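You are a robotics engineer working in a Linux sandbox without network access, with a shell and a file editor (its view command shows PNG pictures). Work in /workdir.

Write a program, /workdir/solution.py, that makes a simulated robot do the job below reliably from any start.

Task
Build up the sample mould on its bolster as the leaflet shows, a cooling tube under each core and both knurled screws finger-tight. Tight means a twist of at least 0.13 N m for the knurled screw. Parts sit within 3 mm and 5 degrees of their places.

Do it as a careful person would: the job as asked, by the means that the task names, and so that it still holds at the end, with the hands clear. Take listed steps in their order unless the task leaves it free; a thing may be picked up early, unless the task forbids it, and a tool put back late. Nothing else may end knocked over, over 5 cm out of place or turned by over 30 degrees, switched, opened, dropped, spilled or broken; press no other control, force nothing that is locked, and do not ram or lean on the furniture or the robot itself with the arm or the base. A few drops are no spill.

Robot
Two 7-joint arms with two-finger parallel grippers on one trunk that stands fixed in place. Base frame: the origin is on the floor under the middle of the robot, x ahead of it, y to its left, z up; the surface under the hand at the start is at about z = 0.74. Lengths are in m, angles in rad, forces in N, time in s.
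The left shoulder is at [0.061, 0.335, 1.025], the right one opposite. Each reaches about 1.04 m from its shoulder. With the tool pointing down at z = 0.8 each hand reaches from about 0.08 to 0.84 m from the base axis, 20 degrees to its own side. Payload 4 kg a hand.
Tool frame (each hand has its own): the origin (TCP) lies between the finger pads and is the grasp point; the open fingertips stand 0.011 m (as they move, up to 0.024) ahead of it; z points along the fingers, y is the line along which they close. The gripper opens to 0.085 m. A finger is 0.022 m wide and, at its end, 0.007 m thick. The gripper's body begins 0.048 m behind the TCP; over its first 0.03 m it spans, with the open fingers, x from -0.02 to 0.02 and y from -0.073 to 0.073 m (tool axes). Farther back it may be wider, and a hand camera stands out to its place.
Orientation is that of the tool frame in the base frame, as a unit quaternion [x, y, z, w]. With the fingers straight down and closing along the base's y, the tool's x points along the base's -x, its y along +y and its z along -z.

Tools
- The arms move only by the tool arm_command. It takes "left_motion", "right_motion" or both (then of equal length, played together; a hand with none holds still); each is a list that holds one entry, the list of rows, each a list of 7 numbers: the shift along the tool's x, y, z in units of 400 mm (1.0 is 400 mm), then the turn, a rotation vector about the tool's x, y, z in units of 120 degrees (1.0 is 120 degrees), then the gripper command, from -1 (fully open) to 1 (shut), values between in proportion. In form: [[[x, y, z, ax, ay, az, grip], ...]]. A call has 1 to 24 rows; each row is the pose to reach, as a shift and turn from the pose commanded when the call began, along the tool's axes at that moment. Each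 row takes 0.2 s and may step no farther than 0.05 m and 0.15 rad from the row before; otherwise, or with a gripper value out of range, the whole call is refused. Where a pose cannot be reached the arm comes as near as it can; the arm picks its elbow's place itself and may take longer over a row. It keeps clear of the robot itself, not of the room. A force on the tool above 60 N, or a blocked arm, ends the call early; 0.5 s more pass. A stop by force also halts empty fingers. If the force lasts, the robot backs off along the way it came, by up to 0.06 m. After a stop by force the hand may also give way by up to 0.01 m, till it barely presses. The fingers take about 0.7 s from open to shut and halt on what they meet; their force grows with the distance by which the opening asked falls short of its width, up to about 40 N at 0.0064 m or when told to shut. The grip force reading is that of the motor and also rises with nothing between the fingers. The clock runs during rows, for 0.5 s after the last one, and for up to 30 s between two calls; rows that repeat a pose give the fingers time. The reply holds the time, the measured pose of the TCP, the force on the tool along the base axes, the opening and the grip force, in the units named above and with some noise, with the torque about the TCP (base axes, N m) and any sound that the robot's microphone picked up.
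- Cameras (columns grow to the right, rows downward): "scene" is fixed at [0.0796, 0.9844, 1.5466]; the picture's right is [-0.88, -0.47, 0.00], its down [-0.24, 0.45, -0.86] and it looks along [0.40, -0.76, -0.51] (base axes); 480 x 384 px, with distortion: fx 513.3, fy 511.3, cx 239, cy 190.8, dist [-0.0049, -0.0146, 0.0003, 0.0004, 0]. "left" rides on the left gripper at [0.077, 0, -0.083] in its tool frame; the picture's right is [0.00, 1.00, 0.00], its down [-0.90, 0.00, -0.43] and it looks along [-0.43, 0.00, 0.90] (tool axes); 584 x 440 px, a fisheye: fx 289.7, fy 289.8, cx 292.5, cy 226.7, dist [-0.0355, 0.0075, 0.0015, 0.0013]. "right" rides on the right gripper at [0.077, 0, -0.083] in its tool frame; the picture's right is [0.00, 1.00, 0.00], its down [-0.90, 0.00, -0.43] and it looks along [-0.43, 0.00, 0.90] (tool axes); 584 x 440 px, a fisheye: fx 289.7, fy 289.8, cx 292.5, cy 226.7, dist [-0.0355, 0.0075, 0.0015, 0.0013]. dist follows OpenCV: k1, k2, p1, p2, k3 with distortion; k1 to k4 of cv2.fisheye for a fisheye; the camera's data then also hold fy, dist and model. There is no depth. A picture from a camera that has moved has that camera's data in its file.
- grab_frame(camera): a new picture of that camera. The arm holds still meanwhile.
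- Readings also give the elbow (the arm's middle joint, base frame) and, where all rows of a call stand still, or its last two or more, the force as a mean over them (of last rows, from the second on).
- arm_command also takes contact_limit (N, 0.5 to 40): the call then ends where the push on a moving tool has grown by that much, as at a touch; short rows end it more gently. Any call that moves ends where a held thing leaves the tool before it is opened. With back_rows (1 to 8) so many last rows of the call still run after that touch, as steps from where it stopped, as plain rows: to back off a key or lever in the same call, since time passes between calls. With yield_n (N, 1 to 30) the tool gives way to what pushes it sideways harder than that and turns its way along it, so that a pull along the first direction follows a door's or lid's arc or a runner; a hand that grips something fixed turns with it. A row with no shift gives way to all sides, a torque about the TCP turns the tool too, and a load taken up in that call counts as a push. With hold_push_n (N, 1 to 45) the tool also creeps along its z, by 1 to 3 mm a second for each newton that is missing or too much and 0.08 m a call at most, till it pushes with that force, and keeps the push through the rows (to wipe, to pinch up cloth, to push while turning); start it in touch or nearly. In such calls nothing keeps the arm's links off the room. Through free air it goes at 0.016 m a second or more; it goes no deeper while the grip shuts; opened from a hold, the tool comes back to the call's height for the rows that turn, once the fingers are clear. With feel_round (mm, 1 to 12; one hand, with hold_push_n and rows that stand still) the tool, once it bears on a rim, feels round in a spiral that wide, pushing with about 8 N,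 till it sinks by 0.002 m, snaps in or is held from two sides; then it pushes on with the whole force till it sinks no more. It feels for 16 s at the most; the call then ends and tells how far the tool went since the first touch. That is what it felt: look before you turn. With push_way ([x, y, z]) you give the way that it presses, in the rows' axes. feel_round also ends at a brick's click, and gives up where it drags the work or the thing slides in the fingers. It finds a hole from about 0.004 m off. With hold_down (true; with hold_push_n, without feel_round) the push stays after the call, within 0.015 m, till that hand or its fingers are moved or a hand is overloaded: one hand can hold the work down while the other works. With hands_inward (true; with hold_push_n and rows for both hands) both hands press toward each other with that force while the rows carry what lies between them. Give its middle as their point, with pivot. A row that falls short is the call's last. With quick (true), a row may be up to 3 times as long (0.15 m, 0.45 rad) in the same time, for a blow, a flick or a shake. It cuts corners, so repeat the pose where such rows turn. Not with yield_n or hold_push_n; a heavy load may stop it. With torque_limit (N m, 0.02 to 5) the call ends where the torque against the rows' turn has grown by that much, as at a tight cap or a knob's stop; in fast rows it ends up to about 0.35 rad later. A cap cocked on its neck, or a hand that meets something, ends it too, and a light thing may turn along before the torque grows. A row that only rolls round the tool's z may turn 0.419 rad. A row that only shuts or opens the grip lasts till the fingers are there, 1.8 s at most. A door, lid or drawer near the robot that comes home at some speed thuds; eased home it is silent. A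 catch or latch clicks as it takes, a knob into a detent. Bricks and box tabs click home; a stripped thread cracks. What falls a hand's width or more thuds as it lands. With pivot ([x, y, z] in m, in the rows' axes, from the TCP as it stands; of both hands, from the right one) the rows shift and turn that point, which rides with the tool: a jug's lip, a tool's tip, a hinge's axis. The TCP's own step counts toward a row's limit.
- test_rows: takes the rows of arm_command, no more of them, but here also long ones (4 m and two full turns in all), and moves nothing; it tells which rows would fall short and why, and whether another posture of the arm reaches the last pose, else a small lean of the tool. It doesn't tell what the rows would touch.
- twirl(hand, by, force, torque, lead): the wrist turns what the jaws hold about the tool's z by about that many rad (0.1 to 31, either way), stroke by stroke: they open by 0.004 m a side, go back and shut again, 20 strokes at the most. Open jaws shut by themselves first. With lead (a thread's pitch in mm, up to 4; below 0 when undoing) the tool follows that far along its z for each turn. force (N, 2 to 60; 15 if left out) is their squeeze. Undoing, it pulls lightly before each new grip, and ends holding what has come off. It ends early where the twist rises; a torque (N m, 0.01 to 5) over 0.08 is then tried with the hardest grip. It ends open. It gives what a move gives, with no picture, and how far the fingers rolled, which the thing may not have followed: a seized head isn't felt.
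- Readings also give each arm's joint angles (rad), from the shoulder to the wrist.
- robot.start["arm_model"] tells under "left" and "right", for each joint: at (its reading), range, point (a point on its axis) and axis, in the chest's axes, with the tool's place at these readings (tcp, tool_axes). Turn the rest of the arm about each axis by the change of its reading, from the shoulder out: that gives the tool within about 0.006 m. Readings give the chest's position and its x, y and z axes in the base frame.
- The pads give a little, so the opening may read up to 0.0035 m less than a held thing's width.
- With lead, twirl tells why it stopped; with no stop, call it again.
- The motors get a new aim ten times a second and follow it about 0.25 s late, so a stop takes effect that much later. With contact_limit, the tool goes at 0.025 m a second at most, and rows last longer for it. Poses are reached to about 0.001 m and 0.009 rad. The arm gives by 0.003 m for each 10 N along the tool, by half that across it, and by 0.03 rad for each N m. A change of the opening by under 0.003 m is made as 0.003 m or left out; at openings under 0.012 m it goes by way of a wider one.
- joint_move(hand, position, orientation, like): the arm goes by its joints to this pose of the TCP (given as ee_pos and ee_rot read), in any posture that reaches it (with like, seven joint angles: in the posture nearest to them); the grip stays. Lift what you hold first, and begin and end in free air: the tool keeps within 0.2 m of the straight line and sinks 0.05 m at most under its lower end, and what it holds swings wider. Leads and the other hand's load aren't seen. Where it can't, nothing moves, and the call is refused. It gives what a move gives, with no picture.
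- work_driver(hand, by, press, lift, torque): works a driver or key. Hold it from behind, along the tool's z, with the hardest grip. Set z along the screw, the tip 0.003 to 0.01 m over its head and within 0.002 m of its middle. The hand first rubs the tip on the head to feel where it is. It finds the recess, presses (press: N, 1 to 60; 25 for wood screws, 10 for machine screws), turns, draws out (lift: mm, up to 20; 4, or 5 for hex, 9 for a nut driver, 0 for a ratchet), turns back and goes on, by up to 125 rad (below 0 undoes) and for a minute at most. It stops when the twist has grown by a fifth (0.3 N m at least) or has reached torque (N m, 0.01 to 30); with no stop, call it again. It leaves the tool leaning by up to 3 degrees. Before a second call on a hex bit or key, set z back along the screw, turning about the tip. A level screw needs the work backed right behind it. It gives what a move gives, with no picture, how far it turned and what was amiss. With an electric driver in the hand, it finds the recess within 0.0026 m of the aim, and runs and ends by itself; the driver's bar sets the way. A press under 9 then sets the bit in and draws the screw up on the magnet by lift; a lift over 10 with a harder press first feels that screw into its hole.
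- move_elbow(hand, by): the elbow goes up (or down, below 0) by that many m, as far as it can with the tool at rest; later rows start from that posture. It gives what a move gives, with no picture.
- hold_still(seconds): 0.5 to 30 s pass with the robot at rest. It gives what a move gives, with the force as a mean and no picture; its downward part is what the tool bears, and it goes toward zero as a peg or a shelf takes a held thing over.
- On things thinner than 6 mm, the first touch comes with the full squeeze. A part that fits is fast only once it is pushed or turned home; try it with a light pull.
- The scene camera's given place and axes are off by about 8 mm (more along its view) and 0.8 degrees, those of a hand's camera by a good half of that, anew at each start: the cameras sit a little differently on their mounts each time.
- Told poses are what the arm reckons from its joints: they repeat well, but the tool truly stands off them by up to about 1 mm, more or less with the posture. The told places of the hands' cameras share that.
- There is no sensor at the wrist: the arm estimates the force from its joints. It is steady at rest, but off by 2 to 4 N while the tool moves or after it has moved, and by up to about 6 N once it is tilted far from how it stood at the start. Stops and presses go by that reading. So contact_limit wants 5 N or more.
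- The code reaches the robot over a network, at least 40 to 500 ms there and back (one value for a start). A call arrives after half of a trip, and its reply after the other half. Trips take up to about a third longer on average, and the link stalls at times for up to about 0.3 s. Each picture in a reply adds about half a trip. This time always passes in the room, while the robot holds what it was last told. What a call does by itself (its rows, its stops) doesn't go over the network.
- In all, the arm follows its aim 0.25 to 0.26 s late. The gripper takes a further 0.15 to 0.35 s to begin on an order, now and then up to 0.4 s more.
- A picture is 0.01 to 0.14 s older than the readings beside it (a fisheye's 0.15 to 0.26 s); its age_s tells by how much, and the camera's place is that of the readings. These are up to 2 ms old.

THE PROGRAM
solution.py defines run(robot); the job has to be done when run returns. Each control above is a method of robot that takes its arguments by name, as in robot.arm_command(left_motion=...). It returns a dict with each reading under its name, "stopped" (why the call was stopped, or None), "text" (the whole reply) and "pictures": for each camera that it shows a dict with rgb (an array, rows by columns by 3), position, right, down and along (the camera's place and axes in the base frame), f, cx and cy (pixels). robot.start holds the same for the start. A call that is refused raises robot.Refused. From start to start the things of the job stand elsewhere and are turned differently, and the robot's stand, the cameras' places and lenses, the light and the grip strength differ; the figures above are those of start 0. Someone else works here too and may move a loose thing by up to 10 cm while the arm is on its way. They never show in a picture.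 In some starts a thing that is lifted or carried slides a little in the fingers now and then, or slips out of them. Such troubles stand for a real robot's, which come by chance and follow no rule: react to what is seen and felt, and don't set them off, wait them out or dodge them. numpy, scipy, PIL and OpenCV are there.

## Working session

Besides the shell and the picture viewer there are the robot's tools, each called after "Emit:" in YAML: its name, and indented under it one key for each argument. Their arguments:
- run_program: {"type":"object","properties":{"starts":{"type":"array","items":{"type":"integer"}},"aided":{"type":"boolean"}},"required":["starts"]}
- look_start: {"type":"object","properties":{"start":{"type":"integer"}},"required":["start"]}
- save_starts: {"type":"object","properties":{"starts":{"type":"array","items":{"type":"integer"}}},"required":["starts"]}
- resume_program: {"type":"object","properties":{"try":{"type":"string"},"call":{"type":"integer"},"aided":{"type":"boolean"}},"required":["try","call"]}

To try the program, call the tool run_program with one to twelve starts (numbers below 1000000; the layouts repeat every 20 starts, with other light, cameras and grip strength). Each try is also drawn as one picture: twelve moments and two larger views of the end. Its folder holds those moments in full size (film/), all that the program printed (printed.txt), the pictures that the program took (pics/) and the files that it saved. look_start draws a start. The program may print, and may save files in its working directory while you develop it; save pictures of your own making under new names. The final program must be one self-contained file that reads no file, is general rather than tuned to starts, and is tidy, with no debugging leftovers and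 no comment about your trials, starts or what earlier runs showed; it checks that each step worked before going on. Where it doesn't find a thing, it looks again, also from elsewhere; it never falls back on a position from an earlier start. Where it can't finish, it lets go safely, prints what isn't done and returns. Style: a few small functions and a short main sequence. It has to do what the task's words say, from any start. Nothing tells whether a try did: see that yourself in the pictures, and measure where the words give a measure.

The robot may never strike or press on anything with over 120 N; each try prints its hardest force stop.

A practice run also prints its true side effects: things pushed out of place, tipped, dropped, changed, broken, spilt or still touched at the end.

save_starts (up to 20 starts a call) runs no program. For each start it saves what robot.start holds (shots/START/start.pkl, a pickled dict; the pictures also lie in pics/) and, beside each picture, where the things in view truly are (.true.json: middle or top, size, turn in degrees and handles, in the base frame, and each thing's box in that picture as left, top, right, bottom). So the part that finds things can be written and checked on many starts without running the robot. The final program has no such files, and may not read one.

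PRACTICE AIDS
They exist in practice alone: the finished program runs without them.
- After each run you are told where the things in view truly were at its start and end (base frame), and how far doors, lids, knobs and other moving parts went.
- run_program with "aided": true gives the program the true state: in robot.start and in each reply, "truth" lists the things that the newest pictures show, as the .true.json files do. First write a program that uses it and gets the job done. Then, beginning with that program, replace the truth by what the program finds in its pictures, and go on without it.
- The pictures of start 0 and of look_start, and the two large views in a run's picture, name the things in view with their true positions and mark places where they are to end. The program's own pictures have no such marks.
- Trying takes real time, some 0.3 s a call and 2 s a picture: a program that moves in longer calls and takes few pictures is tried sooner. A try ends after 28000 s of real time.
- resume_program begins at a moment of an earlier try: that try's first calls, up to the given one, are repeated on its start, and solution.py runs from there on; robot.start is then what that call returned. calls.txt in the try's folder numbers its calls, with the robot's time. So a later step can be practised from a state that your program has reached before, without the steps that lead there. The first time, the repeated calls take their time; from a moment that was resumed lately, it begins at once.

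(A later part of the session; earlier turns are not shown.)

```bash
cd /workdir && ls && wc -l src/* && cat src/p1_model.py src/p2_vision.py
```

```text
ba0.pkl
ba1.py
ba2.py
ba3.py
base.py
build.sh
cal.pkl
cam.py
cand.pkl
dbg.py
dbg2.py
e1.py
e2.py
e3.py
e4.py
e5.py
e6.py
e7.py
ed.py
k1.py
lg.py
pics
prof.py
r1.pkl
r2.pkl
runs
shots
solution.py
src
start0
t1.py
t10.py
t11.py
t12.py
t13.py
t14.py
t15.py
t16.py
t17.py
t18.py
t19.py
t2.py
t20.py
t21.py
t3.py
t4.py
t5.py
t6.py
t7.py
t8.py
t9.py
util.py
v
  224 src/p1_model.py
  210 src/p2_vision.py
   71 src/p3_fit.py
  112 src/p4_arm.py
  136 src/p5_plan.py
  173 src/p6_bench.py
  146 src/p7_task.py
   59 src/x_arm.py
   28 src/x_cal.py
   75 src/x_det.py
   45 src/x_view.py
   72 src/z_spy.py
 1351 total
"""Builds up the sample mould on its bolster, in the order of the leaflet.

The hand cameras are calibrated on the bolster and then survey the bench.  Each part is looked at
again from close by, gripped in a way that clears its neighbours, eased into its seat and checked.
Lengths are in metres and angles in radians; the tables of shapes are in millimetres.
"""
from dataclasses import dataclass, replace
from functools import cache
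from itertools import islice, pairwise, product

import cv2
import numpy as np
from scipy import ndimage
from scipy.optimize import least_squares
from scipy.spatial.transform import Rotation

# ------------------------------------------------------------------ shapes

MM = 1e-3
UP = np.array([0., 0., 1.])
TABLE, PLATE, DECK = .74, .752, .792            # heights of bench, base plate and bolster top
BLOCK = np.array([.075, .115])                  # half size of the bolster
BENCH = np.array([[-.225, -.585], [.33, .585]])   # where things may lie, from the bolster's middle
BRASS, COPPER, PALE, DARK = range(4)            # colour classes
SQUARE = np.array([(1, 1), (-1, 1), (-1, -1), (1, -1)])
POCKETS = [(x, y) for x in (.036, -.036) for y in (.046, -.046)]
ROWS = [(.036, 0.), (-.036, 0.)]
KEEPER = np.array([.072, .022])                 # half size of a keeper bar
KEEPER_HOLES = [(-.046, .0135), (0., .0055), (.046, .0135)]


@dataclass
class Kind:
    title: str
    colour: int
    profile: list       # (radius, height) from the foot up
    bore: float         # radius of the hole in its top
    width: float        # across the place where it is gripped
    tips: float         # height of the fingertips on it when it is upright
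    rests: list         # slopes of its axis (degrees) when it lies on its side
    seats: list         # places on the bolster
    rim: float          # height over the bolster top at which its foot first meets a rim
    home: float         # height of its foot over the bolster top when it is seated

    def __post_init__(self):
        for name in ('profile', 'bore', 'width', 'tips', 'rim', 'home'):
            setattr(self, name, np.array(getattr(self, name)) * MM)
        self.radius, self.height = self.profile.max(0)

    def radius_at(self, height):
        return np.interp(height, self.profile[:, 1], self.profile[:, 0], left=0, right=0)


def pillar(title, r, seat):
    profile = [(r, 0), (r, 24), (r + 3, 24), (r + 3, 27), (r, 27), (r, 80), (r - 2, 88)]
    return Kind(title, PALE, profile, 0, 2 * r, 50, [-3], [seat], 0, -24)


KINDS = {
    'tube': Kind('cooling tube', BRASS, [(5, 0), (5, 14), (6.5, 14), (6.5, 16), (5, 17.5), (5, 49), (4, 50)],
                 3, 10, 29, [-2.5], POCKETS, -12, -24),
    'puller': Kind('sprue puller', COPPER, [(7, 0), (7, 24), (9, 24), (9, 47), (8, 48)],
                   2.7, 18, 29, [0], [(0., 0.)], 0, -24),
    'core': Kind('core', PALE, [(16, 0), (16, 12), (12.7, 12), (12.7, 49), (11, 51)],
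                 0, 25.5, 23, [-5], POCKETS, 26, -12),
    'keeper': Kind('keeper bar', DARK, [(22, 0), (22, 12)], 0, 44, 1.5, [], ROWS, 41, 0),
    'screw': Kind('knurled screw', PALE, [(4, 0), (5, 1), (5, 20), (10, 20), (10, 31), (9, 32)],
                  0, 20, 17, [0, 17], ROWS, 12, -2),
    'ring': Kind('stripper ring', COPPER, [(20, 0), (20, 12)], 13.5, 40, 1.5, [], POCKETS, 41, 12),
    'thick': pillar('thick guide pillar', 10, (.048, .096)),
    'thin': pillar('thin guide pillar', 8, (-.048, -.096)),
}


def ramp(x, zero, one):
    return np.clip((x - zero) / (one - zero), 0, 1)


def rot_y(a):
    c, s = np.cos(a), np.sin(a)
    return np.array([[c, 0, s], [0, 1, 0], [-s, 0, c]])


def rot_z(a):
    c, s = np.cos(a), np.sin(a)
    return np.array([[c, -s, 0], [s, c, 0], [0, 0, 1]])


def unit(v):
    return v / (np.linalg.norm(v, axis=-1, keepdims=True) + 1e-12)


def bearing(v):
    return np.arctan2(v[1], v[0])


def placed(pose, xy, z):
    """Points given in the flat frame pose = (x, y, yaw), at height z, in the base frame."""
    xy = np.asarray(xy, float) @ rot_z(pose[2])[:2, :2].T + pose[:2]
    return np.concatenate([xy, np.full(xy.shape[:-1] + (1,), z)], -1)


def box_distance(x, y, half_x, half_y):
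    a, b = abs(x) - half_x, abs(y) - half_y
    return np.sqrt(np.maximum(a, 0) ** 2 + np.maximum(b, 0) ** 2) + np.minimum(np.maximum(a, b), 0)


@dataclass
class Pose:
    p: np.ndarray
    R: np.ndarray

    def __matmul__(self, other):
        return Pose(self.p + self.R @ other.p, self.R @ other.R)

    def inverse(self):
        return Pose(-self.R.T @ self.p, self.R.T)

    def apply(self, points):
        return points @ self.R.T + self.p

    def raised(self, dz):
        return Pose(self.p + dz * UP, self.R)


@dataclass(eq=False)
class Part:
    """The pose's origin is the middle of the foot, its z the axis, its x along a keeper bar."""
    name: str
    pose: Pose

    @property
    def kind(self):
        return KINDS[self.name]

    @property
    def axis(self):
        return self.pose.R[:, 2]

    @property
    def lying(self):
        return bool(self.axis[2] < .9)

    @property
    def middle(self):
        return self.at(self.kind.height / 2)

    @property
    def bottom(self):
        return self.hull()[:, 2].min()

    def at(self, height):
        return self.pose.p + height * self.axis

    def hull(self):
        """Points all round the part."""
        if self.name == 'keeper':
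            return self.pose.apply(np.vstack([placed((0, 0, 0), KEEPER * SQUARE, h) for h in (0, self.kind.height)]))
        return self.pose.apply(np.array([(r * np.cos(a), r * np.sin(a), h)
                                         for r, h in self.kind.profile for a in np.arange(8) * np.pi / 4]))

    def nudged(self, twist):
        """The part shifted and turned about its middle by the two halves of the twist."""
        R = Rotation.from_rotvec(twist[3:]).as_matrix() @ self.pose.R
        return Part(self.name, Pose(self.middle + twist[:3] - R[:, 2] * self.kind.height / 2, R))

    def solids(self):
        """Rounded boxes that stand on the floor: x, y, yaw, half x, half y, rounding, top."""
        if self.name == 'keeper':
            return [(*self.pose.p[:2], bearing(self.pose.R[:, 0]), *KEEPER, 0, self.at(self.kind.height)[2])]
        out = []
        for (r0, h0), (r1, h1) in pairwise(self.kind.profile):
            r, middle = max(r0, r1), self.at((h0 + h1) / 2)
            if h1 - h0 > 1.5 * MM and self.lying:
                out.append((*middle[:2], bearing(self.axis), (h1 - h0) / 2, r, 0, middle[2] + r))
            elif h1 - h0 > 1.5 * MM:
                out.append((*middle[:2], 0, 0, 0, r, self.at(h1 + MM)[2]))
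        return out


def standing(name, xy, yaw=0., floor=TABLE):
    return Part(name, Pose(np.array([*xy[:2], floor]), rot_z(yaw)))


def lying(name, xy, yaw, slope=0., floor=TABLE):
    """A part on its side with its middle over xy and its top end toward yaw."""
    kind = KINDS[name]
    r, h = kind.profile.T
    R = rot_z(yaw + np.pi) @ rot_y(slope - np.pi / 2)
    z = floor + np.max(r * np.cos(slope) - (h - kind.height / 2) * np.sin(slope))
    return Part(name, Pose(np.array([*xy[:2], z]) - R[:, 2] * kind.height / 2, R))


def bolster_solids(pose):
    """The block, its base plate, the bolt heads and the hose nipples."""
    boxes = [((0, 0), *BLOCK, 0, DECK), ((0, 0), .076, .145, 0, PLATE)]
    boxes += [((x, y), 0, 0, .0095, PLATE + .009) for x in (.046, -.046) for y in (.13, -.13)]
    boxes += [((-.084, y), .009, .007, 0, PLATE + .02) for y in (.085, -.085)]
    return [(*placed(pose, xy, 0)[:2], pose[2], *size) for xy, *size in boxes]


def leaflet_hull(pose):
    return np.vstack([placed(pose, [(x, .212), (x, -.212)], z) for x, z in ((0, TABLE), (.14, 1.01), (.2, TABLE))])


def leaflet_solids(pose):
    """The leaning leaflet as a flight of steps; pose is the middle of its lower edge."""
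    return [(*placed(pose, (.11 + x / 2, 0), 0)[:2], pose[2], .11 - x / 2, .212, 0, TABLE + 1.9 * x + .012)
            for x in np.arange(0, .138, .006)]


def distances(points, solids, upward=1.):
    """Signed distances of the points (columns) to the solids (rows); height counts 'upward' times."""
    x, y, yaw, half_x, half_y, rounding, top = np.reshape(solids, (-1, 7)).T[..., None]
    dx, dy, c, s = points[:, 0] - x, points[:, 1] - y, np.cos(yaw), np.sin(yaw)
    side = box_distance(c * dx + s * dy, c * dy - s * dx, half_x, half_y) - rounding
    return box_distance(side + 1, (points[:, 2] - top) * upward + 1, 1, 1)




def near(solids, point, reach):
    """Those of the solids that stand within reach of the point, seen from above."""
    return np.array(solids)[distances(np.array([[*point[:2], TABLE]]), solids)[:, 0] < reach]
# ------------------------------------------------------------------ seeing

CELL = .0015        # grid of the maps of the bench
SPAN = 24           # pixels searched to either side of an edge


def sample(image, uv):
    flat = np.float32(uv).reshape(-1, uv.shape[-2], 2)
    return cv2.remap(image, flat, None, cv2.INTER_LINEAR).reshape(uv.shape[:-1] + image.shape[2:])


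def grid(low, high, step, z):
    x, y = np.meshgrid(np.arange(low[0], high[0], step), np.arange(low[1], high[1], step), indexing='ij')
    return np.stack([x, y, np.full_like(x, z)], -1)


class View:
    """A picture of a hand camera; mount corrects its told pose (shift and turn, camera axes)."""

    def __init__(self, picture, mount=np.zeros(6), fingers_open=True):
        self.rgb = np.float32(picture['rgb'])
        axes = np.array([picture['right'], picture['down'], picture['along']]).T
        self.told = Pose(np.array(picture['position']), Rotation.from_matrix(axes).as_matrix())
        self.focal = np.array([picture['f'], picture['fy']])
        self.centre = np.array([picture['cx'], picture['cy']])
        self.dist = picture['dist']
        self.remount(mount)
        v, u = np.indices(self.rgb.shape[:2]) - self.centre[::-1, None, None]
        between_fingers = fingers_open & (abs(u) < 80) & (v < 175)
        self.clear = np.float32(((v < 40) | between_fingers) & (np.hypot(u, v) < 292))

    def remount(self, mount):
        self.pose = self.told @ Pose(mount[:3], Rotation.from_rotvec(mount[3:6]).as_matrix())
        return self

    def project(self, points):
        q = (points - self.pose.p) @ self.pose.R
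        r = np.hypot(q[..., 0], q[..., 1]) + 1e-12
        angle = np.arctan2(r, q[..., 2])
        bent = angle * np.polyval([*self.dist[::-1], 1], angle * angle)
        return q[..., :2] * (bent / r)[..., None] * self.focal + self.centre

    def normals(self, points, tangents):
        """Unit vectors in the picture across the edges that run along the tangents."""
        return unit(self.project(points + MM * tangents) - self.project(points))[:, ::-1] * [1, -1]

    def cover(self, corners):
        """Mask of the convex body with these corners."""
        share = np.linspace(0, 1, 12 if len(corners) <= 8 else 1)[:, None, None, None]
        points = (corners[:, None] * share + corners * (1 - share)).reshape(-1, 3)
        points = points[(points - self.pose.p) @ self.pose.R[:, 2] > .01]
        mask = np.zeros(self.clear.shape, np.uint8)
        if len(points) > 2:
            cv2.fillConvexPoly(mask, cv2.convexHull(np.int32(self.project(points))), 1)
        return cv2.dilate(mask, np.ones((3, 3)))

    def classify(self, bolster):
        """Colour classes, judged against the green of the bench, and where they can be told."""
        log = np.log(cv2.GaussianBlur(self.rgb, (0, 0), .6) + 8)
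        tint = np.dstack([log[..., 0] - log[..., 1], log[..., 2] - log[..., 1], log[..., 1]])
        bench = grid(*(BENCH * .95 + bolster[:2]), .005, TABLE)
        uv = self.project(bench)
        seen = sample(tint, uv)[(sample(self.clear, uv) > .99) & (np.linalg.norm(bench - self.pose.p, axis=-1) < .5)]
        green = seen[seen[:, 0] < -.14]
        red, blue, light = np.moveaxis(tint - (np.median(green, 0) if len(green) else [-.3, -.11, 5]), -1, 0)
        grey = ramp(red, .1, .22) * ramp(blue, -.04, .04) * ramp(blue, .34, .26)
        warm, hue = ramp(red, .04, .16) * ramp(blue, -.04, -.16), np.degrees(np.arctan2(red, -blue))
        self.classes = np.float32(np.dstack([warm * ramp(hue, 65, 55), warm * ramp(hue, 42, 52),
                                             grey * ramp(light, -.3, -.05), grey * ramp(light, -.1, -.25)]))
        bare = 1 - self.cover(np.vstack([placed(bolster, BLOCK * SQUARE, z) for z in (PLATE, DECK)]))
        self.telling = np.float32(self.clear * np.maximum(bare, warm))
        return self

    def ignore(self, hulls):
        """Leaves out of the maps what lies behind these convex bodies."""
        for corners in hulls:
            self.telling *= 1 - self.cover(corners)
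        return self


def spot_bolster(views):
    """Rough pose of the bolster from its pattern of holes, and how well that fits (0 to 1)."""
    holes = [(*KINDS[name].seats[0], KINDS[name].profile[0, 0], 1) for name in ('puller', 'thick', 'thin')]
    holes += [(*xy, .0055, 1) for xy in ROWS] + [(*xy, .0165, .5) for xy in POCKETS]
    area, patch = grid((.15, -.55), (1., .55), .003, DECK), grid((-.069, -.108), (.07, .109), .003, 0)
    best = 0., None
    for view in views:
        image = sample(np.log(view.rgb[..., ::2].mean(-1) + 10), view.project(area))
        for yaw in np.radians(np.arange(-30, 31, 3)):
            u, v, _ = np.moveaxis(patch @ rot_z(yaw), -1, 0)
            pattern = -sum(depth * ramp(np.hypot(u - x, v - y), r + .002, r - .002) for x, y, r, depth in holes)
            score = cv2.matchTemplate(image, np.float32(pattern), cv2.TM_CCOEFF_NORMED)
            at = np.unravel_index(score.argmax(), score.shape)
            if score[at] > best[0]:
                best = score[at], np.r_[(area[at] - patch[0, 0])[:2], yaw]
    return best


def trace_outline(view, bolster, reach):
    """Points of the bolster's upper edge, where they show within reach pixels, and their normals."""
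    corners = BLOCK * SQUARE
    sides = np.roll(corners, -1, 0) - corners
    xy = (corners[:, None] + np.linspace(.05, .95, 24)[:, None] * sides[:, None]).reshape(-1, 2)
    points = placed(bolster, xy, DECK)
    normals = -view.normals(points, placed([0, 0, bolster[2]], np.repeat(sides, 24, 0), 0))
    steps = np.arange(-reach - 2, reach + 2.1, .25)
    lines = view.project(points)[:, None] + steps[:, None] * normals[:, None]
    fall = -4 * ndimage.gaussian_filter1d(sample(view.rgb[..., ::2].min(-1), lines), 3, order=1)
    peak = fall[:, 8:-8].argmax(1) + 8
    a, b, c = (fall[np.arange(len(xy)), peak + k] for k in (-2, 0, 2))
    offset = steps[peak] + .25 * np.clip((a - c) / (a - 2 * b + c - 1e-6), -2, 2)
    good = (b > 6) & (sample(view.clear, lines).min(1) > .99)
    return xy[good], (view.project(points) + offset[:, None] * normals)[good], normals[good]


def calibrate(views, bolster):
    """A camera's mount error and the bolster's pose from views of it, with the misfit in pixels."""
    def misfit(x):
        errors = [np.sum((view.remount(x).project(placed(x[6:9], xy, DECK)) - uv) * normals, 1) + bloom
                  for view, (xy, uv, normals), bloom in zip(views, traces, x[9:])]
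        return np.concatenate(errors + [x[:3] / .01, x[3:6] / .03, x[9:] * 2])

    x = np.r_[np.zeros(6), bolster, np.zeros(len(views))]
    for reach in (14, 6, 3, 2):
        traces = [trace_outline(view.remount(x), x[6:9], reach) for view in views]
        x = least_squares(misfit, x, loss='cauchy', f_scale=reach / 6, x_scale='jac').x
    return x[:6], x[6:9], np.median(abs(misfit(x)))


def level_map(views, low, high, z):
    """What the views agree to see at height z: the grid, and one map for each colour class."""
    points = grid(low, high, CELL, z)
    total, weight = np.zeros((*points.shape[:2], 4), np.float32), np.zeros(points.shape[:2], np.float32)
    for view in views:
        off = np.hypot(*np.moveaxis(points - view.pose.p, -1, 0)[:2]) / (1.3 * (view.pose.p[2] - z))
        for window in ndimage.find_objects(np.uint8(off < 1)):
            uv = view.project(points[window])
            share = np.float32(sample(view.telling, uv) * ramp(off[window], 1, .5))
            total[window] += sample(view.classes, uv) * share[..., None]
            weight[window] += share
    return points, cv2.split(total / (weight[..., None] + .05))


def match_shape(points, image, shape, size, yaws, least):
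    """Places (score, x, y, yaw) where the map is full inside a shape and empty just around it."""
    half = int(size / CELL) + 6
    cells = (np.moveaxis(np.indices((2 * half + 1,) * 2), 0, -1) - half) * CELL
    best, turn = np.full(image.shape, -1, np.float32), np.zeros(image.shape)
    for yaw in np.radians(yaws):
        d = shape(*np.moveaxis(cells @ rot_z(yaw)[:2, :2], -1, 0))
        inner, outer = ramp(d, 0, -CELL), ramp(d, 0, CELL) * ramp(d, .005 + CELL, .005)
        kernel = np.float32(inner / inner.sum() - outer / outer.sum())
        score = cv2.filter2D(image, -1, kernel, borderType=cv2.BORDER_CONSTANT)
        turn[score > best] = yaw
        best = np.maximum(best, score)
    peaks = (best > least) & (best == cv2.dilate(best, np.ones((9, 9))))
    return sorted(zip(best[peaks], *points[peaks].T[:2], turn[peaks]), reverse=True)


def spot_leaflet(views, bolster):
    """Pose of the middle of the leaflet's lower edge, or None."""
    points, maps = level_map(views, bolster[:2] + (.05, -.45), bolster[:2] + (.42, .45), TABLE)
    found = match_shape(points, maps[PALE], lambda x, y: np.where(x > .01, 1, box_distance(x - .1, y, .11, .21)),
                        .215, range(-30, 31, 2), .5)
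    return np.r_[placed(found[0][1:], (-.01, 0), 0)[:2], found[0][3]] if found else None


def spot_racks(views, low, high):
    """Solids of the wooden racks: the warm patches that are broader than any part."""
    points, maps = level_map(views, low, high, TABLE + .02)
    disc = cv2.getStructuringElement(cv2.MORPH_ELLIPSE, (19, 19))
    wood = cv2.morphologyEx(np.uint8(ndimage.binary_fill_holes(np.maximum(maps[BRASS], maps[COPPER]) > .5)), cv2.MORPH_OPEN, disc)
    racks = []
    for outline in cv2.findContours(wood, cv2.RETR_EXTERNAL, cv2.CHAIN_APPROX_NONE)[0]:
        centre, size, angle = cv2.minAreaRect(outline[:, 0, ::-1].copy())
        half = (np.array(size) + 1) * CELL / 2
        if half.max() > .06:
            racks.append((*(points[0, 0, :2] + np.array(centre) * CELL), np.radians(angle), *half, 0, TABLE + .021))
    return racks


def plan_shape(name, on_side):
    """Signed distance to the outline of a part as it shows from above."""
    kind = KINDS[name]
    if name == 'keeper':
        return lambda x, y: np.max([box_distance(x, y, *KEEPER)] + [r - np.hypot(x - c, y) for c, r in KEEPER_HOLES], 0)
    if on_side:
        shown = .8 if kind.colour == PALE else 1        # the flanks of bright steel mirror the bench
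        return lambda x, y: np.maximum(abs(y) - shown * kind.radius_at(x + kind.height / 2), abs(x) - kind.height / 2)
    outer, inner = kind.radius_at(kind.height - MM), kind.bore if name == 'ring' else -1
    return lambda x, y: np.maximum(np.hypot(x, y) - outer, inner - np.hypot(x, y))


def spot_parts(views, low, high, names):
    """Guesses (score, part), best first, at upright and lying parts of these kinds."""
    levels = {z: level_map(views, low, high, TABLE + z) for z in (.01, .024, .05, .088)}
    guesses = []
    for name in names:
        kind = KINDS[name]
        ways = [(False, TABLE, kind.height, range(0, 180, 4) if name == 'keeper' else [0])] * (name != 'screw')
        ways += [(True, TABLE, kind.radius, range(0, 360, 12))] * bool(kind.rests)
        ways += [(True, PLATE, kind.radius, range(0, 360, 12))] * (name == 'screw')
        for on_side, floor, height, yaws in ways:
            points, maps = levels[min(levels, key=lambda z: abs(TABLE + z - floor - height))]
            size = .076 if name == 'keeper' else max(kind.radius, kind.height / 2 * on_side)
            for score, *xy, yaw in match_shape(points, maps[kind.colour], plan_shape(name, on_side), size, yaws, .33):
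                guesses.append((score, lying(name, xy, yaw, floor=floor) if on_side else standing(name, xy, yaw)))
    return sorted(guesses, key=lambda guess: -guess[0])
```

```bash
cd /workdir && cat src/p3_fit.py src/p4_arm.py src/p5_plan.py
```

```text
def inside(part, points):
    """Which points, given in the part's own frame, lie in its metal."""
    x, y, z = np.moveaxis(points, -1, 0)
    kind, r = part.kind, np.hypot(x, y)
    if part.name in ('keeper', 'ring'):
        return (plan_shape(part.name, False)(x, y) < -.2 * MM) & (z > 0) & (z < kind.height)
    return r < kind.radius_at(z) - .2 * MM


def edge_curves(part, eye):
    """The part's rims, and its flanks as seen from the eye, as rows of points in its own frame."""
    kind = part.kind
    if part.name == 'keeper':
        rims = [(x, r, h) for x, r in KEEPER_HOLES for h in (0, kind.height)]
        lines = [line for h in (0, kind.height) for line in pairwise(placed((0, 0, 0), KEEPER * SQUARE[[*range(4), 0]], h))]
    else:
        rims = [(0, r, h) for r, h in kind.profile] + [(0, kind.bore, h) for h in (0, kind.height) if kind.bore]
        lines = [(rot_z(a) @ (r0, 0, h0), rot_z(a) @ (r1, 0, h1))
                 for (r0, h0), (r1, h1) in pairwise(kind.profile) if h1 - h0 > 3 * MM
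                 for a in bearing(eye) + np.arccos(min(1, r0 / np.hypot(*eye[:2]))) * np.array([1, -1])]
    curves = [np.linspace(a, b, int(np.linalg.norm(b - a) / .002) + 3)[1:-1] for a, b in lines]
    for x, r, h in rims:
        a = np.arange(0, 2 * np.pi, .0015 / r)
        curves.append(np.column_stack([x + r * np.cos(a), r * np.sin(a), np.full_like(a, h)]))
    return curves


def visible_edges(part, view, solids):
    """Points of the part's edges that neither it nor the solids hide, and their normals in the view."""
    eye = part.pose.inverse().apply(view.pose.p)
    curves = edge_curves(part, eye)
    points, tangents = np.vstack(curves), unit(np.vstack([np.gradient(c, axis=0) for c in curves]))
    rays = points + np.arange(.001, .09, .0015)[:, None, None] * unit(eye - points)
    far = part.pose.apply(rays[::3].reshape(-1, 3))
    hidden = (distances(far, near(solids, part.middle, .12)) < -MM).reshape(-1, len(points))
    points, tangents = part.pose.apply(points), tangents @ part.pose.R.T
    shown = ~inside(part, rays).any(0) & ~hidden.any(0) & (sample(view.clear, view.project(points[None]))[0] > .99)
    return points[shown], view.normals(points[shown], tangents[shown])


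def edge_strengths(view, points, normals):
    """How sharply the colour changes along each normal, in half pixels from -SPAN to SPAN."""
    lines = view.project(points)[:, None] + np.arange(-SPAN, SPAN + .1, .5)[:, None] * normals[:, None]
    change = ndimage.gaussian_filter1d(np.log(sample(view.rgb, lines) + 20), 1.6, axis=1, order=1)
    change = np.linalg.norm(change, axis=-1)
    return change / (change + .05)


def fit_edges(part, views, solids, reach, level=False):
    """The part moved, within about reach, onto its edges in the views; and their strength in each."""
    turns = [UP] * (part.lying or part.name == 'keeper') + [part.pose.R[:, 1]] * part.lying
    lever = max(part.kind.height / 2, KEEPER[0] * (part.name == 'keeper'))
    twists = np.vstack([np.eye(2 if level else 3, 6)] + [np.r_[0, 0, 0, axis / lever] for axis in turns])
    scatter = np.random.default_rng(0).normal(size=(500, len(twists)))
    for spread in reach / np.array([2, 4, 12]):
        edges = [visible_edges(part, view, solids) for view in views]
        if min(len(points) for points, _ in edges) < 10:
            return part, np.zeros(len(views))
        strength = np.vstack([edge_strengths(view, *edge) for view, edge in zip(views, edges)])
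        gains = np.hstack([[np.sum((view.project(p + MM * (t[:3] + np.cross(t[3:], p - part.middle))) - view.project(p)) * n, 1)
                            for t in twists] for view, (p, n) in zip(views, edges)]) / MM
        blurred = ndimage.gaussian_filter1d(strength, spread * abs(gains[:2]).mean(), axis=1)
        best = np.zeros(len(twists))
        for shrink in (1, .5, .25, .12):
            tries = best + scatter * spread * shrink
            at = np.clip(np.rint(2 * (tries @ gains + SPAN)), 0, 4 * SPAN).astype(int)
            best = tries[np.argsort(blurred[np.arange(len(blurred)), at].sum(1))[-8:]].mean(0)
        part = part.nudged(best @ twists)
    owner = np.repeat(range(len(views)), [len(points) for points, _ in edges])
    at = np.clip(np.rint(2 * (best @ gains + SPAN)), 0, 4 * SPAN).astype(int)
    return part, ndimage.mean(strength[np.arange(len(at)), at], owner, range(len(views)))
# ------------------------------------------------------------------ the arms

UPPER, FORE, HAND = .4208, .3143, .3095         # links, from the shoulder to the TCP
LIMITS = np.array([3.05, 2.19, 3.05, 2.53, 3.05, 2.04, 3.05])
LENS = np.array([.077, 0, -.083])
OPEN, PAD = .085, .011                          # widest opening, half width of a finger


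def facing(heading, tilt=0.):
    """Tool axes: fingers down, camera toward the heading, and the fingers leaning that way by tilt."""
    return rot_z(heading) @ rot_y(-tilt) @ np.diag([1., -1, -1])


def fingertip(opening):
    """How far the fingertips stand ahead of the TCP."""
    return np.sqrt(.0575 ** 2 - (.037 - (OPEN - opening) / 2) ** 2) - .033


@cache
def hand_shape(width, opening):
    """Points all over the hand, in the tool frame, as its fingers go between two openings."""
    inner, outer, tip = width / 2 / MM, opening / 2 / MM, fingertip(min(width, opening)) / MM
    boxes = [(5, -11, 11, inner, outer + 7.7, tip - 7, tip), (6, -11, 11, inner, outer + 13.5, tip - 39, tip - 7),
             (10, -15, 15, inner, outer + 33, tip - 50, tip - 39), (12, -20, 20, inner, outer + 42, -48, tip - 50),
             (12, -20, 20, 0, 75, -95, -48), (12, -55, -32, 0, 17, -117, -78),
             (12, 40, 98, 0, 25, -112, -78), (12, 37, 82, 0, 45, -155, -135)]
    half = [rot_z(a) @ (40 if z > -200 else 47, 0, z) for z in range(-95, -310, -16) for a in np.linspace(0, np.pi, 9)]
    for step, *ends in boxes:
        ends = np.reshape(ends, (3, 2))
        points = np.array(list(product(*[np.linspace(a, b, int((b - a) / step) + 2) for a, b in ends])))
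        half.extend(points[np.isclose(points[..., None], ends).any((1, 2))])
    return np.vstack([half, np.multiply(half, (1, -1, 1))]) * MM


class Arm:
    def __init__(self, robot, side):
        self.robot, self.side, self.sign = robot, side, 1 if side == 'left' else -1
        self.shoulder = np.array([.06, .33 * self.sign, 1.025])
        self.senses = np.array([-self.sign, 1, self.sign, 1, self.sign, 1, self.sign])
        self.mount, self.bias = np.zeros(6), np.zeros(3)     # errors of its camera and of its reckoning
        self.opening, self.load = OPEN, None
        self.read(robot.start)

    def read(self, reply):
        """Takes in the readings of a reply, and tells why the call was stopped, if it was."""
        position, rotation, joints, self.width = (
            np.array(reply[f'{self.side}_{key}']) for key in ('ee_pos', 'ee_rot', 'joint angles', 'grip_width'))
        self.pose, self.joints = Pose(position, Rotation.from_quat(rotation).as_matrix()), joints
        self.text = reply['text']
        return reply['stopped']

    def azimuth(self, point):
        return bearing(point - self.shoulder)

    def posture(self, pose):
        """Joint angles, with the elbow up, that put the tool there; None if it is out of reach."""
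        wrist = pose.p - HAND * pose.R[:, 2] - self.shoulder
        d = np.linalg.norm(wrist)
        if not .25 < d < .73:
            return None
        bend = np.arccos((d * d - UPPER ** 2 - FORE ** 2) / (2 * UPPER * FORE))
        lean = np.arccos(wrist[2] / d) - np.arccos((UPPER ** 2 + d * d - FORE ** 2) / (2 * UPPER * d))
        M = (rot_z(bearing(wrist)) @ rot_y(lean + bend)).T @ pose.R @ rot_z(np.pi)
        side = 1 if M[0, 2] > 0 else -1
        roll, pitch = bearing(side * M[:, 2]), side * np.arccos(np.clip(M[2, 2], -1, 1))
        spin = bearing(((rot_z(roll) @ rot_y(pitch)).T @ M)[:, 0])
        joints = np.array([bearing(wrist), lean, 0, bend, roll, pitch, spin])
        return joints * self.senses if (abs(joints) < LIMITS - .06).all() else None

    def forward(self, joints):
        a = joints * self.senses
        upper = rot_z(a[0]) @ rot_y(a[1])
        fore = upper @ rot_z(a[2]) @ rot_y(a[3])
        hand = fore @ rot_z(a[4]) @ rot_y(a[5]) @ rot_z(a[6] + np.pi)
        return Pose(self.shoulder + UPPER * upper[:, 2] + FORE * fore[:, 2] + HAND * hand[:, 2], hand)

    def strain(self, pose):
        """How awkward it is for this arm to work at the pose and to rise from it."""
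        postures = [self.posture(pose), self.posture(pose.raised(.12))]
        if any(joints is None for joints in postures):
            return np.inf
        swing, _, _, bend, _, pitch, spin = np.transpose(postures)
        return (.015 * spin[0] ** 2 + .1 * ramp(swing[0], .3, 1.3) + .3 * ramp(bend.min(), .7, .2)
                + .3 * ramp(abs(pitch).min(), .4, 0))

    def shape(self):
        """Points all over the hand and what it holds, in the tool frame."""
        if self.load is None:
            return hand_shape(self.opening, self.opening)
        return np.vstack([hand_shape(float(self.width), float(self.width)), self.load.hull()])

    def jump(self, pose):
        """Goes to the pose by the joints."""
        return self.read(self.robot.joint_move(
            hand=self.side, position=pose.p.tolist(), orientation=Rotation.from_matrix(pose.R).as_quat().tolist(),
            like=self.posture(pose).tolist()))

    def slide(self, pose=None, step=.02, **options):
        """Goes to the pose in a straight line, in rows of about that step."""
        move = self.pose.inverse() @ (pose or self.pose)
        shift, turn = move.p / .4, Rotation.from_matrix(move.R).as_rotvec() / np.radians(120)
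        count = int(np.clip(np.linalg.norm(move.p) / step + 1, 1, 24))
        rows = [[*(np.r_[shift, turn] * k / count).tolist(), 1 - 2 * self.opening / OPEN] for k in range(1, count + 1)]
        return self.read(self.robot.arm_command(**{self.side + '_motion': [rows]}, **options))

    def grip(self, opening):
        self.opening = float(opening)
        self.slide()

    def look(self):
        self.read(self.robot.hold_still(seconds=.5))
        return View(self.robot.grab_frame(camera=self.side)['pictures'][self.side], self.mount)
# ------------------------------------------------------------------ planning

SPARE = .0015                       # between a fingertip and what the part rests on
APPROACH, RELEASE = .01, .007       # how much wider than a part the fingers are before and after
FLOOR = (0, 0, 0, 2, 2, 0, TABLE)


@dataclass
class Move:
    cost: float
    arm: Arm
    part: Part
    goal: Part
    width: float
    pick: Pose
    place: Pose

    @property
    def seats(self):
        return self.goal.bottom > TABLE + .02


def clearances(points, solids, upward=3):
    """How near the points come to each of the solids close by; height counts 'upward' times."""
    close = solids[distances(points[::11], solids).min(1) < .045]
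    gaps = [distances(points[points[:, 2] < solid[6] + .018 / upward], solid, upward).min(initial=1) for solid in close]
    return np.array(gaps + [1.])


def easiest(arm, poses, shape, solids, budget):
    """Cost and index of the tool pose that is best to reach and keeps the hand clearest."""
    best, strains = (budget, None), [arm.strain(pose) for pose in poses]
    solids = near(solids, poses[0].p, .4)
    for i in np.argsort(strains):
        if strains[i] >= best[0] - .05:
            break
        gaps = clearances(poses[i].apply(shape), solids)
        cost = strains[i] + np.linalg.norm(np.exp(-gaps / .0025))
        if cost < best[0] and gaps.min() > .5 * MM:
            best = cost, i
    return best


def hold(part, R, tip, width):
    """Pose of the tool in the part's frame, from its axes and the place of its fingertips."""
    if part.lying:
        corners = placed((0, 0, 0), SQUARE * (PAD, width / 2 + APPROACH), 0) @ R.T + (0, *tip[1:])
        tip = (tip[0] + (part.bottom + SPARE - part.pose.apply(corners)[:, 2].min()) / part.pose.R[2, 0], *tip[1:])
    return Pose(tip - R[:, 2] * fingertip(width), R)


def axial_holds(part):
    """Holds from the top end, which leave the foot free: drawback, tool axes, fingertips, width."""
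    kind, tilts, offsets = part.kind, (0, 12, -12, 24, -24, 36), (0, 4, -4, 7, -7)
    if part.name == 'keeper':
        offsets = (25, -25, 30, -30)
    elif part.lying:
        tilts, offsets = (-32, -26, -38, -20, -44, -14), (0, 3)
    for tilt, offset in product(tilts, offsets):
        R = facing(0, np.radians(tilt))
        yield (.004 * abs(tilt - tilts[0]) + .03 * (abs(offset) - offsets[0]), R,
               (offset * MM, 0, kind.tips + PAD * abs(R[2, 0])), float(kind.width))


def flank_holds(part):
    """Holds on a lying part from above, across it or by its two ends."""
    kind, middle = part.kind, part.kind.height / 2
    for tilt, turn in product((0, 15, -15, 30, -30), np.arange(4) * np.pi / 2):
        R = facing(0, -np.pi / 2) @ rot_z(turn) @ rot_y(np.radians(tilt))
        if abs(R[1, 1]) > .5:
            for along in np.linspace(-.004, kind.height + .004, 9):
                width = 2 * kind.radius_at(along + np.linspace(-.009, .009, 19)).max()
                yield .004 * abs(tilt) + 15 * abs(along - middle) + 30 * (2 * kind.radius - width), R, (0, 0, along), width
        elif kind.height < OPEN - APPROACH:
            for offset in (0, .005, -.005, .009, -.009):
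                yield .4 + .004 * abs(tilt) + 30 * abs(offset), R, (0, offset, middle), float(kind.height)


def spins(part):
    """The poses in which the part looks the same."""
    count = 1 if part.lying else 2 if part.name == 'keeper' else 24
    return [Part(part.name, Pose(part.pose.p, part.pose.R @ rot_z(2 * np.pi * k / count))) for k in range(count)]


def best_move(arms, part, goals, solids):
    """The best way for one of the arms to bring the part to one of the goals, or None."""
    ways = sorted(flank_holds(part) if goals[0].lying else axial_holds(part), key=lambda way: way[0])
    parts, goals = spins(part), [spin for goal in goals for spin in spins(goal)]
    best, bound = None, 9.
    for (drawback, R, tip, width), arm in product(ways, arms):
        if drawback >= bound - .05:
            break
        grasp = hold(part, R, tip, width)
        picks, places = ([spin.pose @ grasp for spin in group] for group in (parts, goals))
        first, i = easiest(arm, picks, hand_shape(width, width + APPROACH), solids, bound - drawback)
        if i is not None:
            second, k = easiest(arm, places, hand_shape(width, width + RELEASE), solids, bound - drawback - first)
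            if k is not None:
                bound = drawback + first + second
                best = Move(bound, arm, part, goals[k], width, picks[i], places[k])
    return best


def free_spots(bench, part):
    """A few roomy places on the bench, within easy reach, where the part may be put down."""
    points = grid(*(BENCH * .85 + bench.bolster[:2]), .02, TABLE).reshape(-1, 3)
    room = distances(points, bench.solids(part)[1:]).min(0)
    reach = np.hypot(points[:, 0] - .06, abs(points[:, 1]) - .33)
    merit = np.minimum(room, .08) - .3 * abs(reach - .58) - .03 * np.linalg.norm(points - part.middle, axis=1)
    spots = []
    for point in points[np.argsort(-merit)]:
        if len(spots) < 4 and all(np.linalg.norm(point - spot) > .07 for spot in spots):
            spots.append(point)
    return spots


def stops(bench, part):
    """Poses on free spots for the part: upright if it is so, or else with its top toward an arm."""
    if not part.lying:
        return [standing(part.name, xy) for xy in free_spots(bench, part)]
    return [lying(part.name, xy, bench.arm_beside(xy).azimuth(xy) + np.pi + turn)
            for xy in free_spots(bench, part) for turn in (.4, -.4)]


def plan(bench, part, seat):
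    """The move that brings the part to the seat, or else nearer to that; if of another kind, out of the way."""
    def move_to(start, goals):
        return best_move(bench.arms, start, goals, bench.solids(part)) if goals else None

    def onward(start):
        direct = not start.lying or start.name == 'screw'
        return move_to(start, [seat] if direct else [standing(start.name, xy) for xy in free_spots(bench, part)])

    if part.name != seat.name:
        return move_to(part, stops(bench, part))
    return onward(part) or move_to(part, list(islice(filter(onward, stops(bench, part)), 3)))
```

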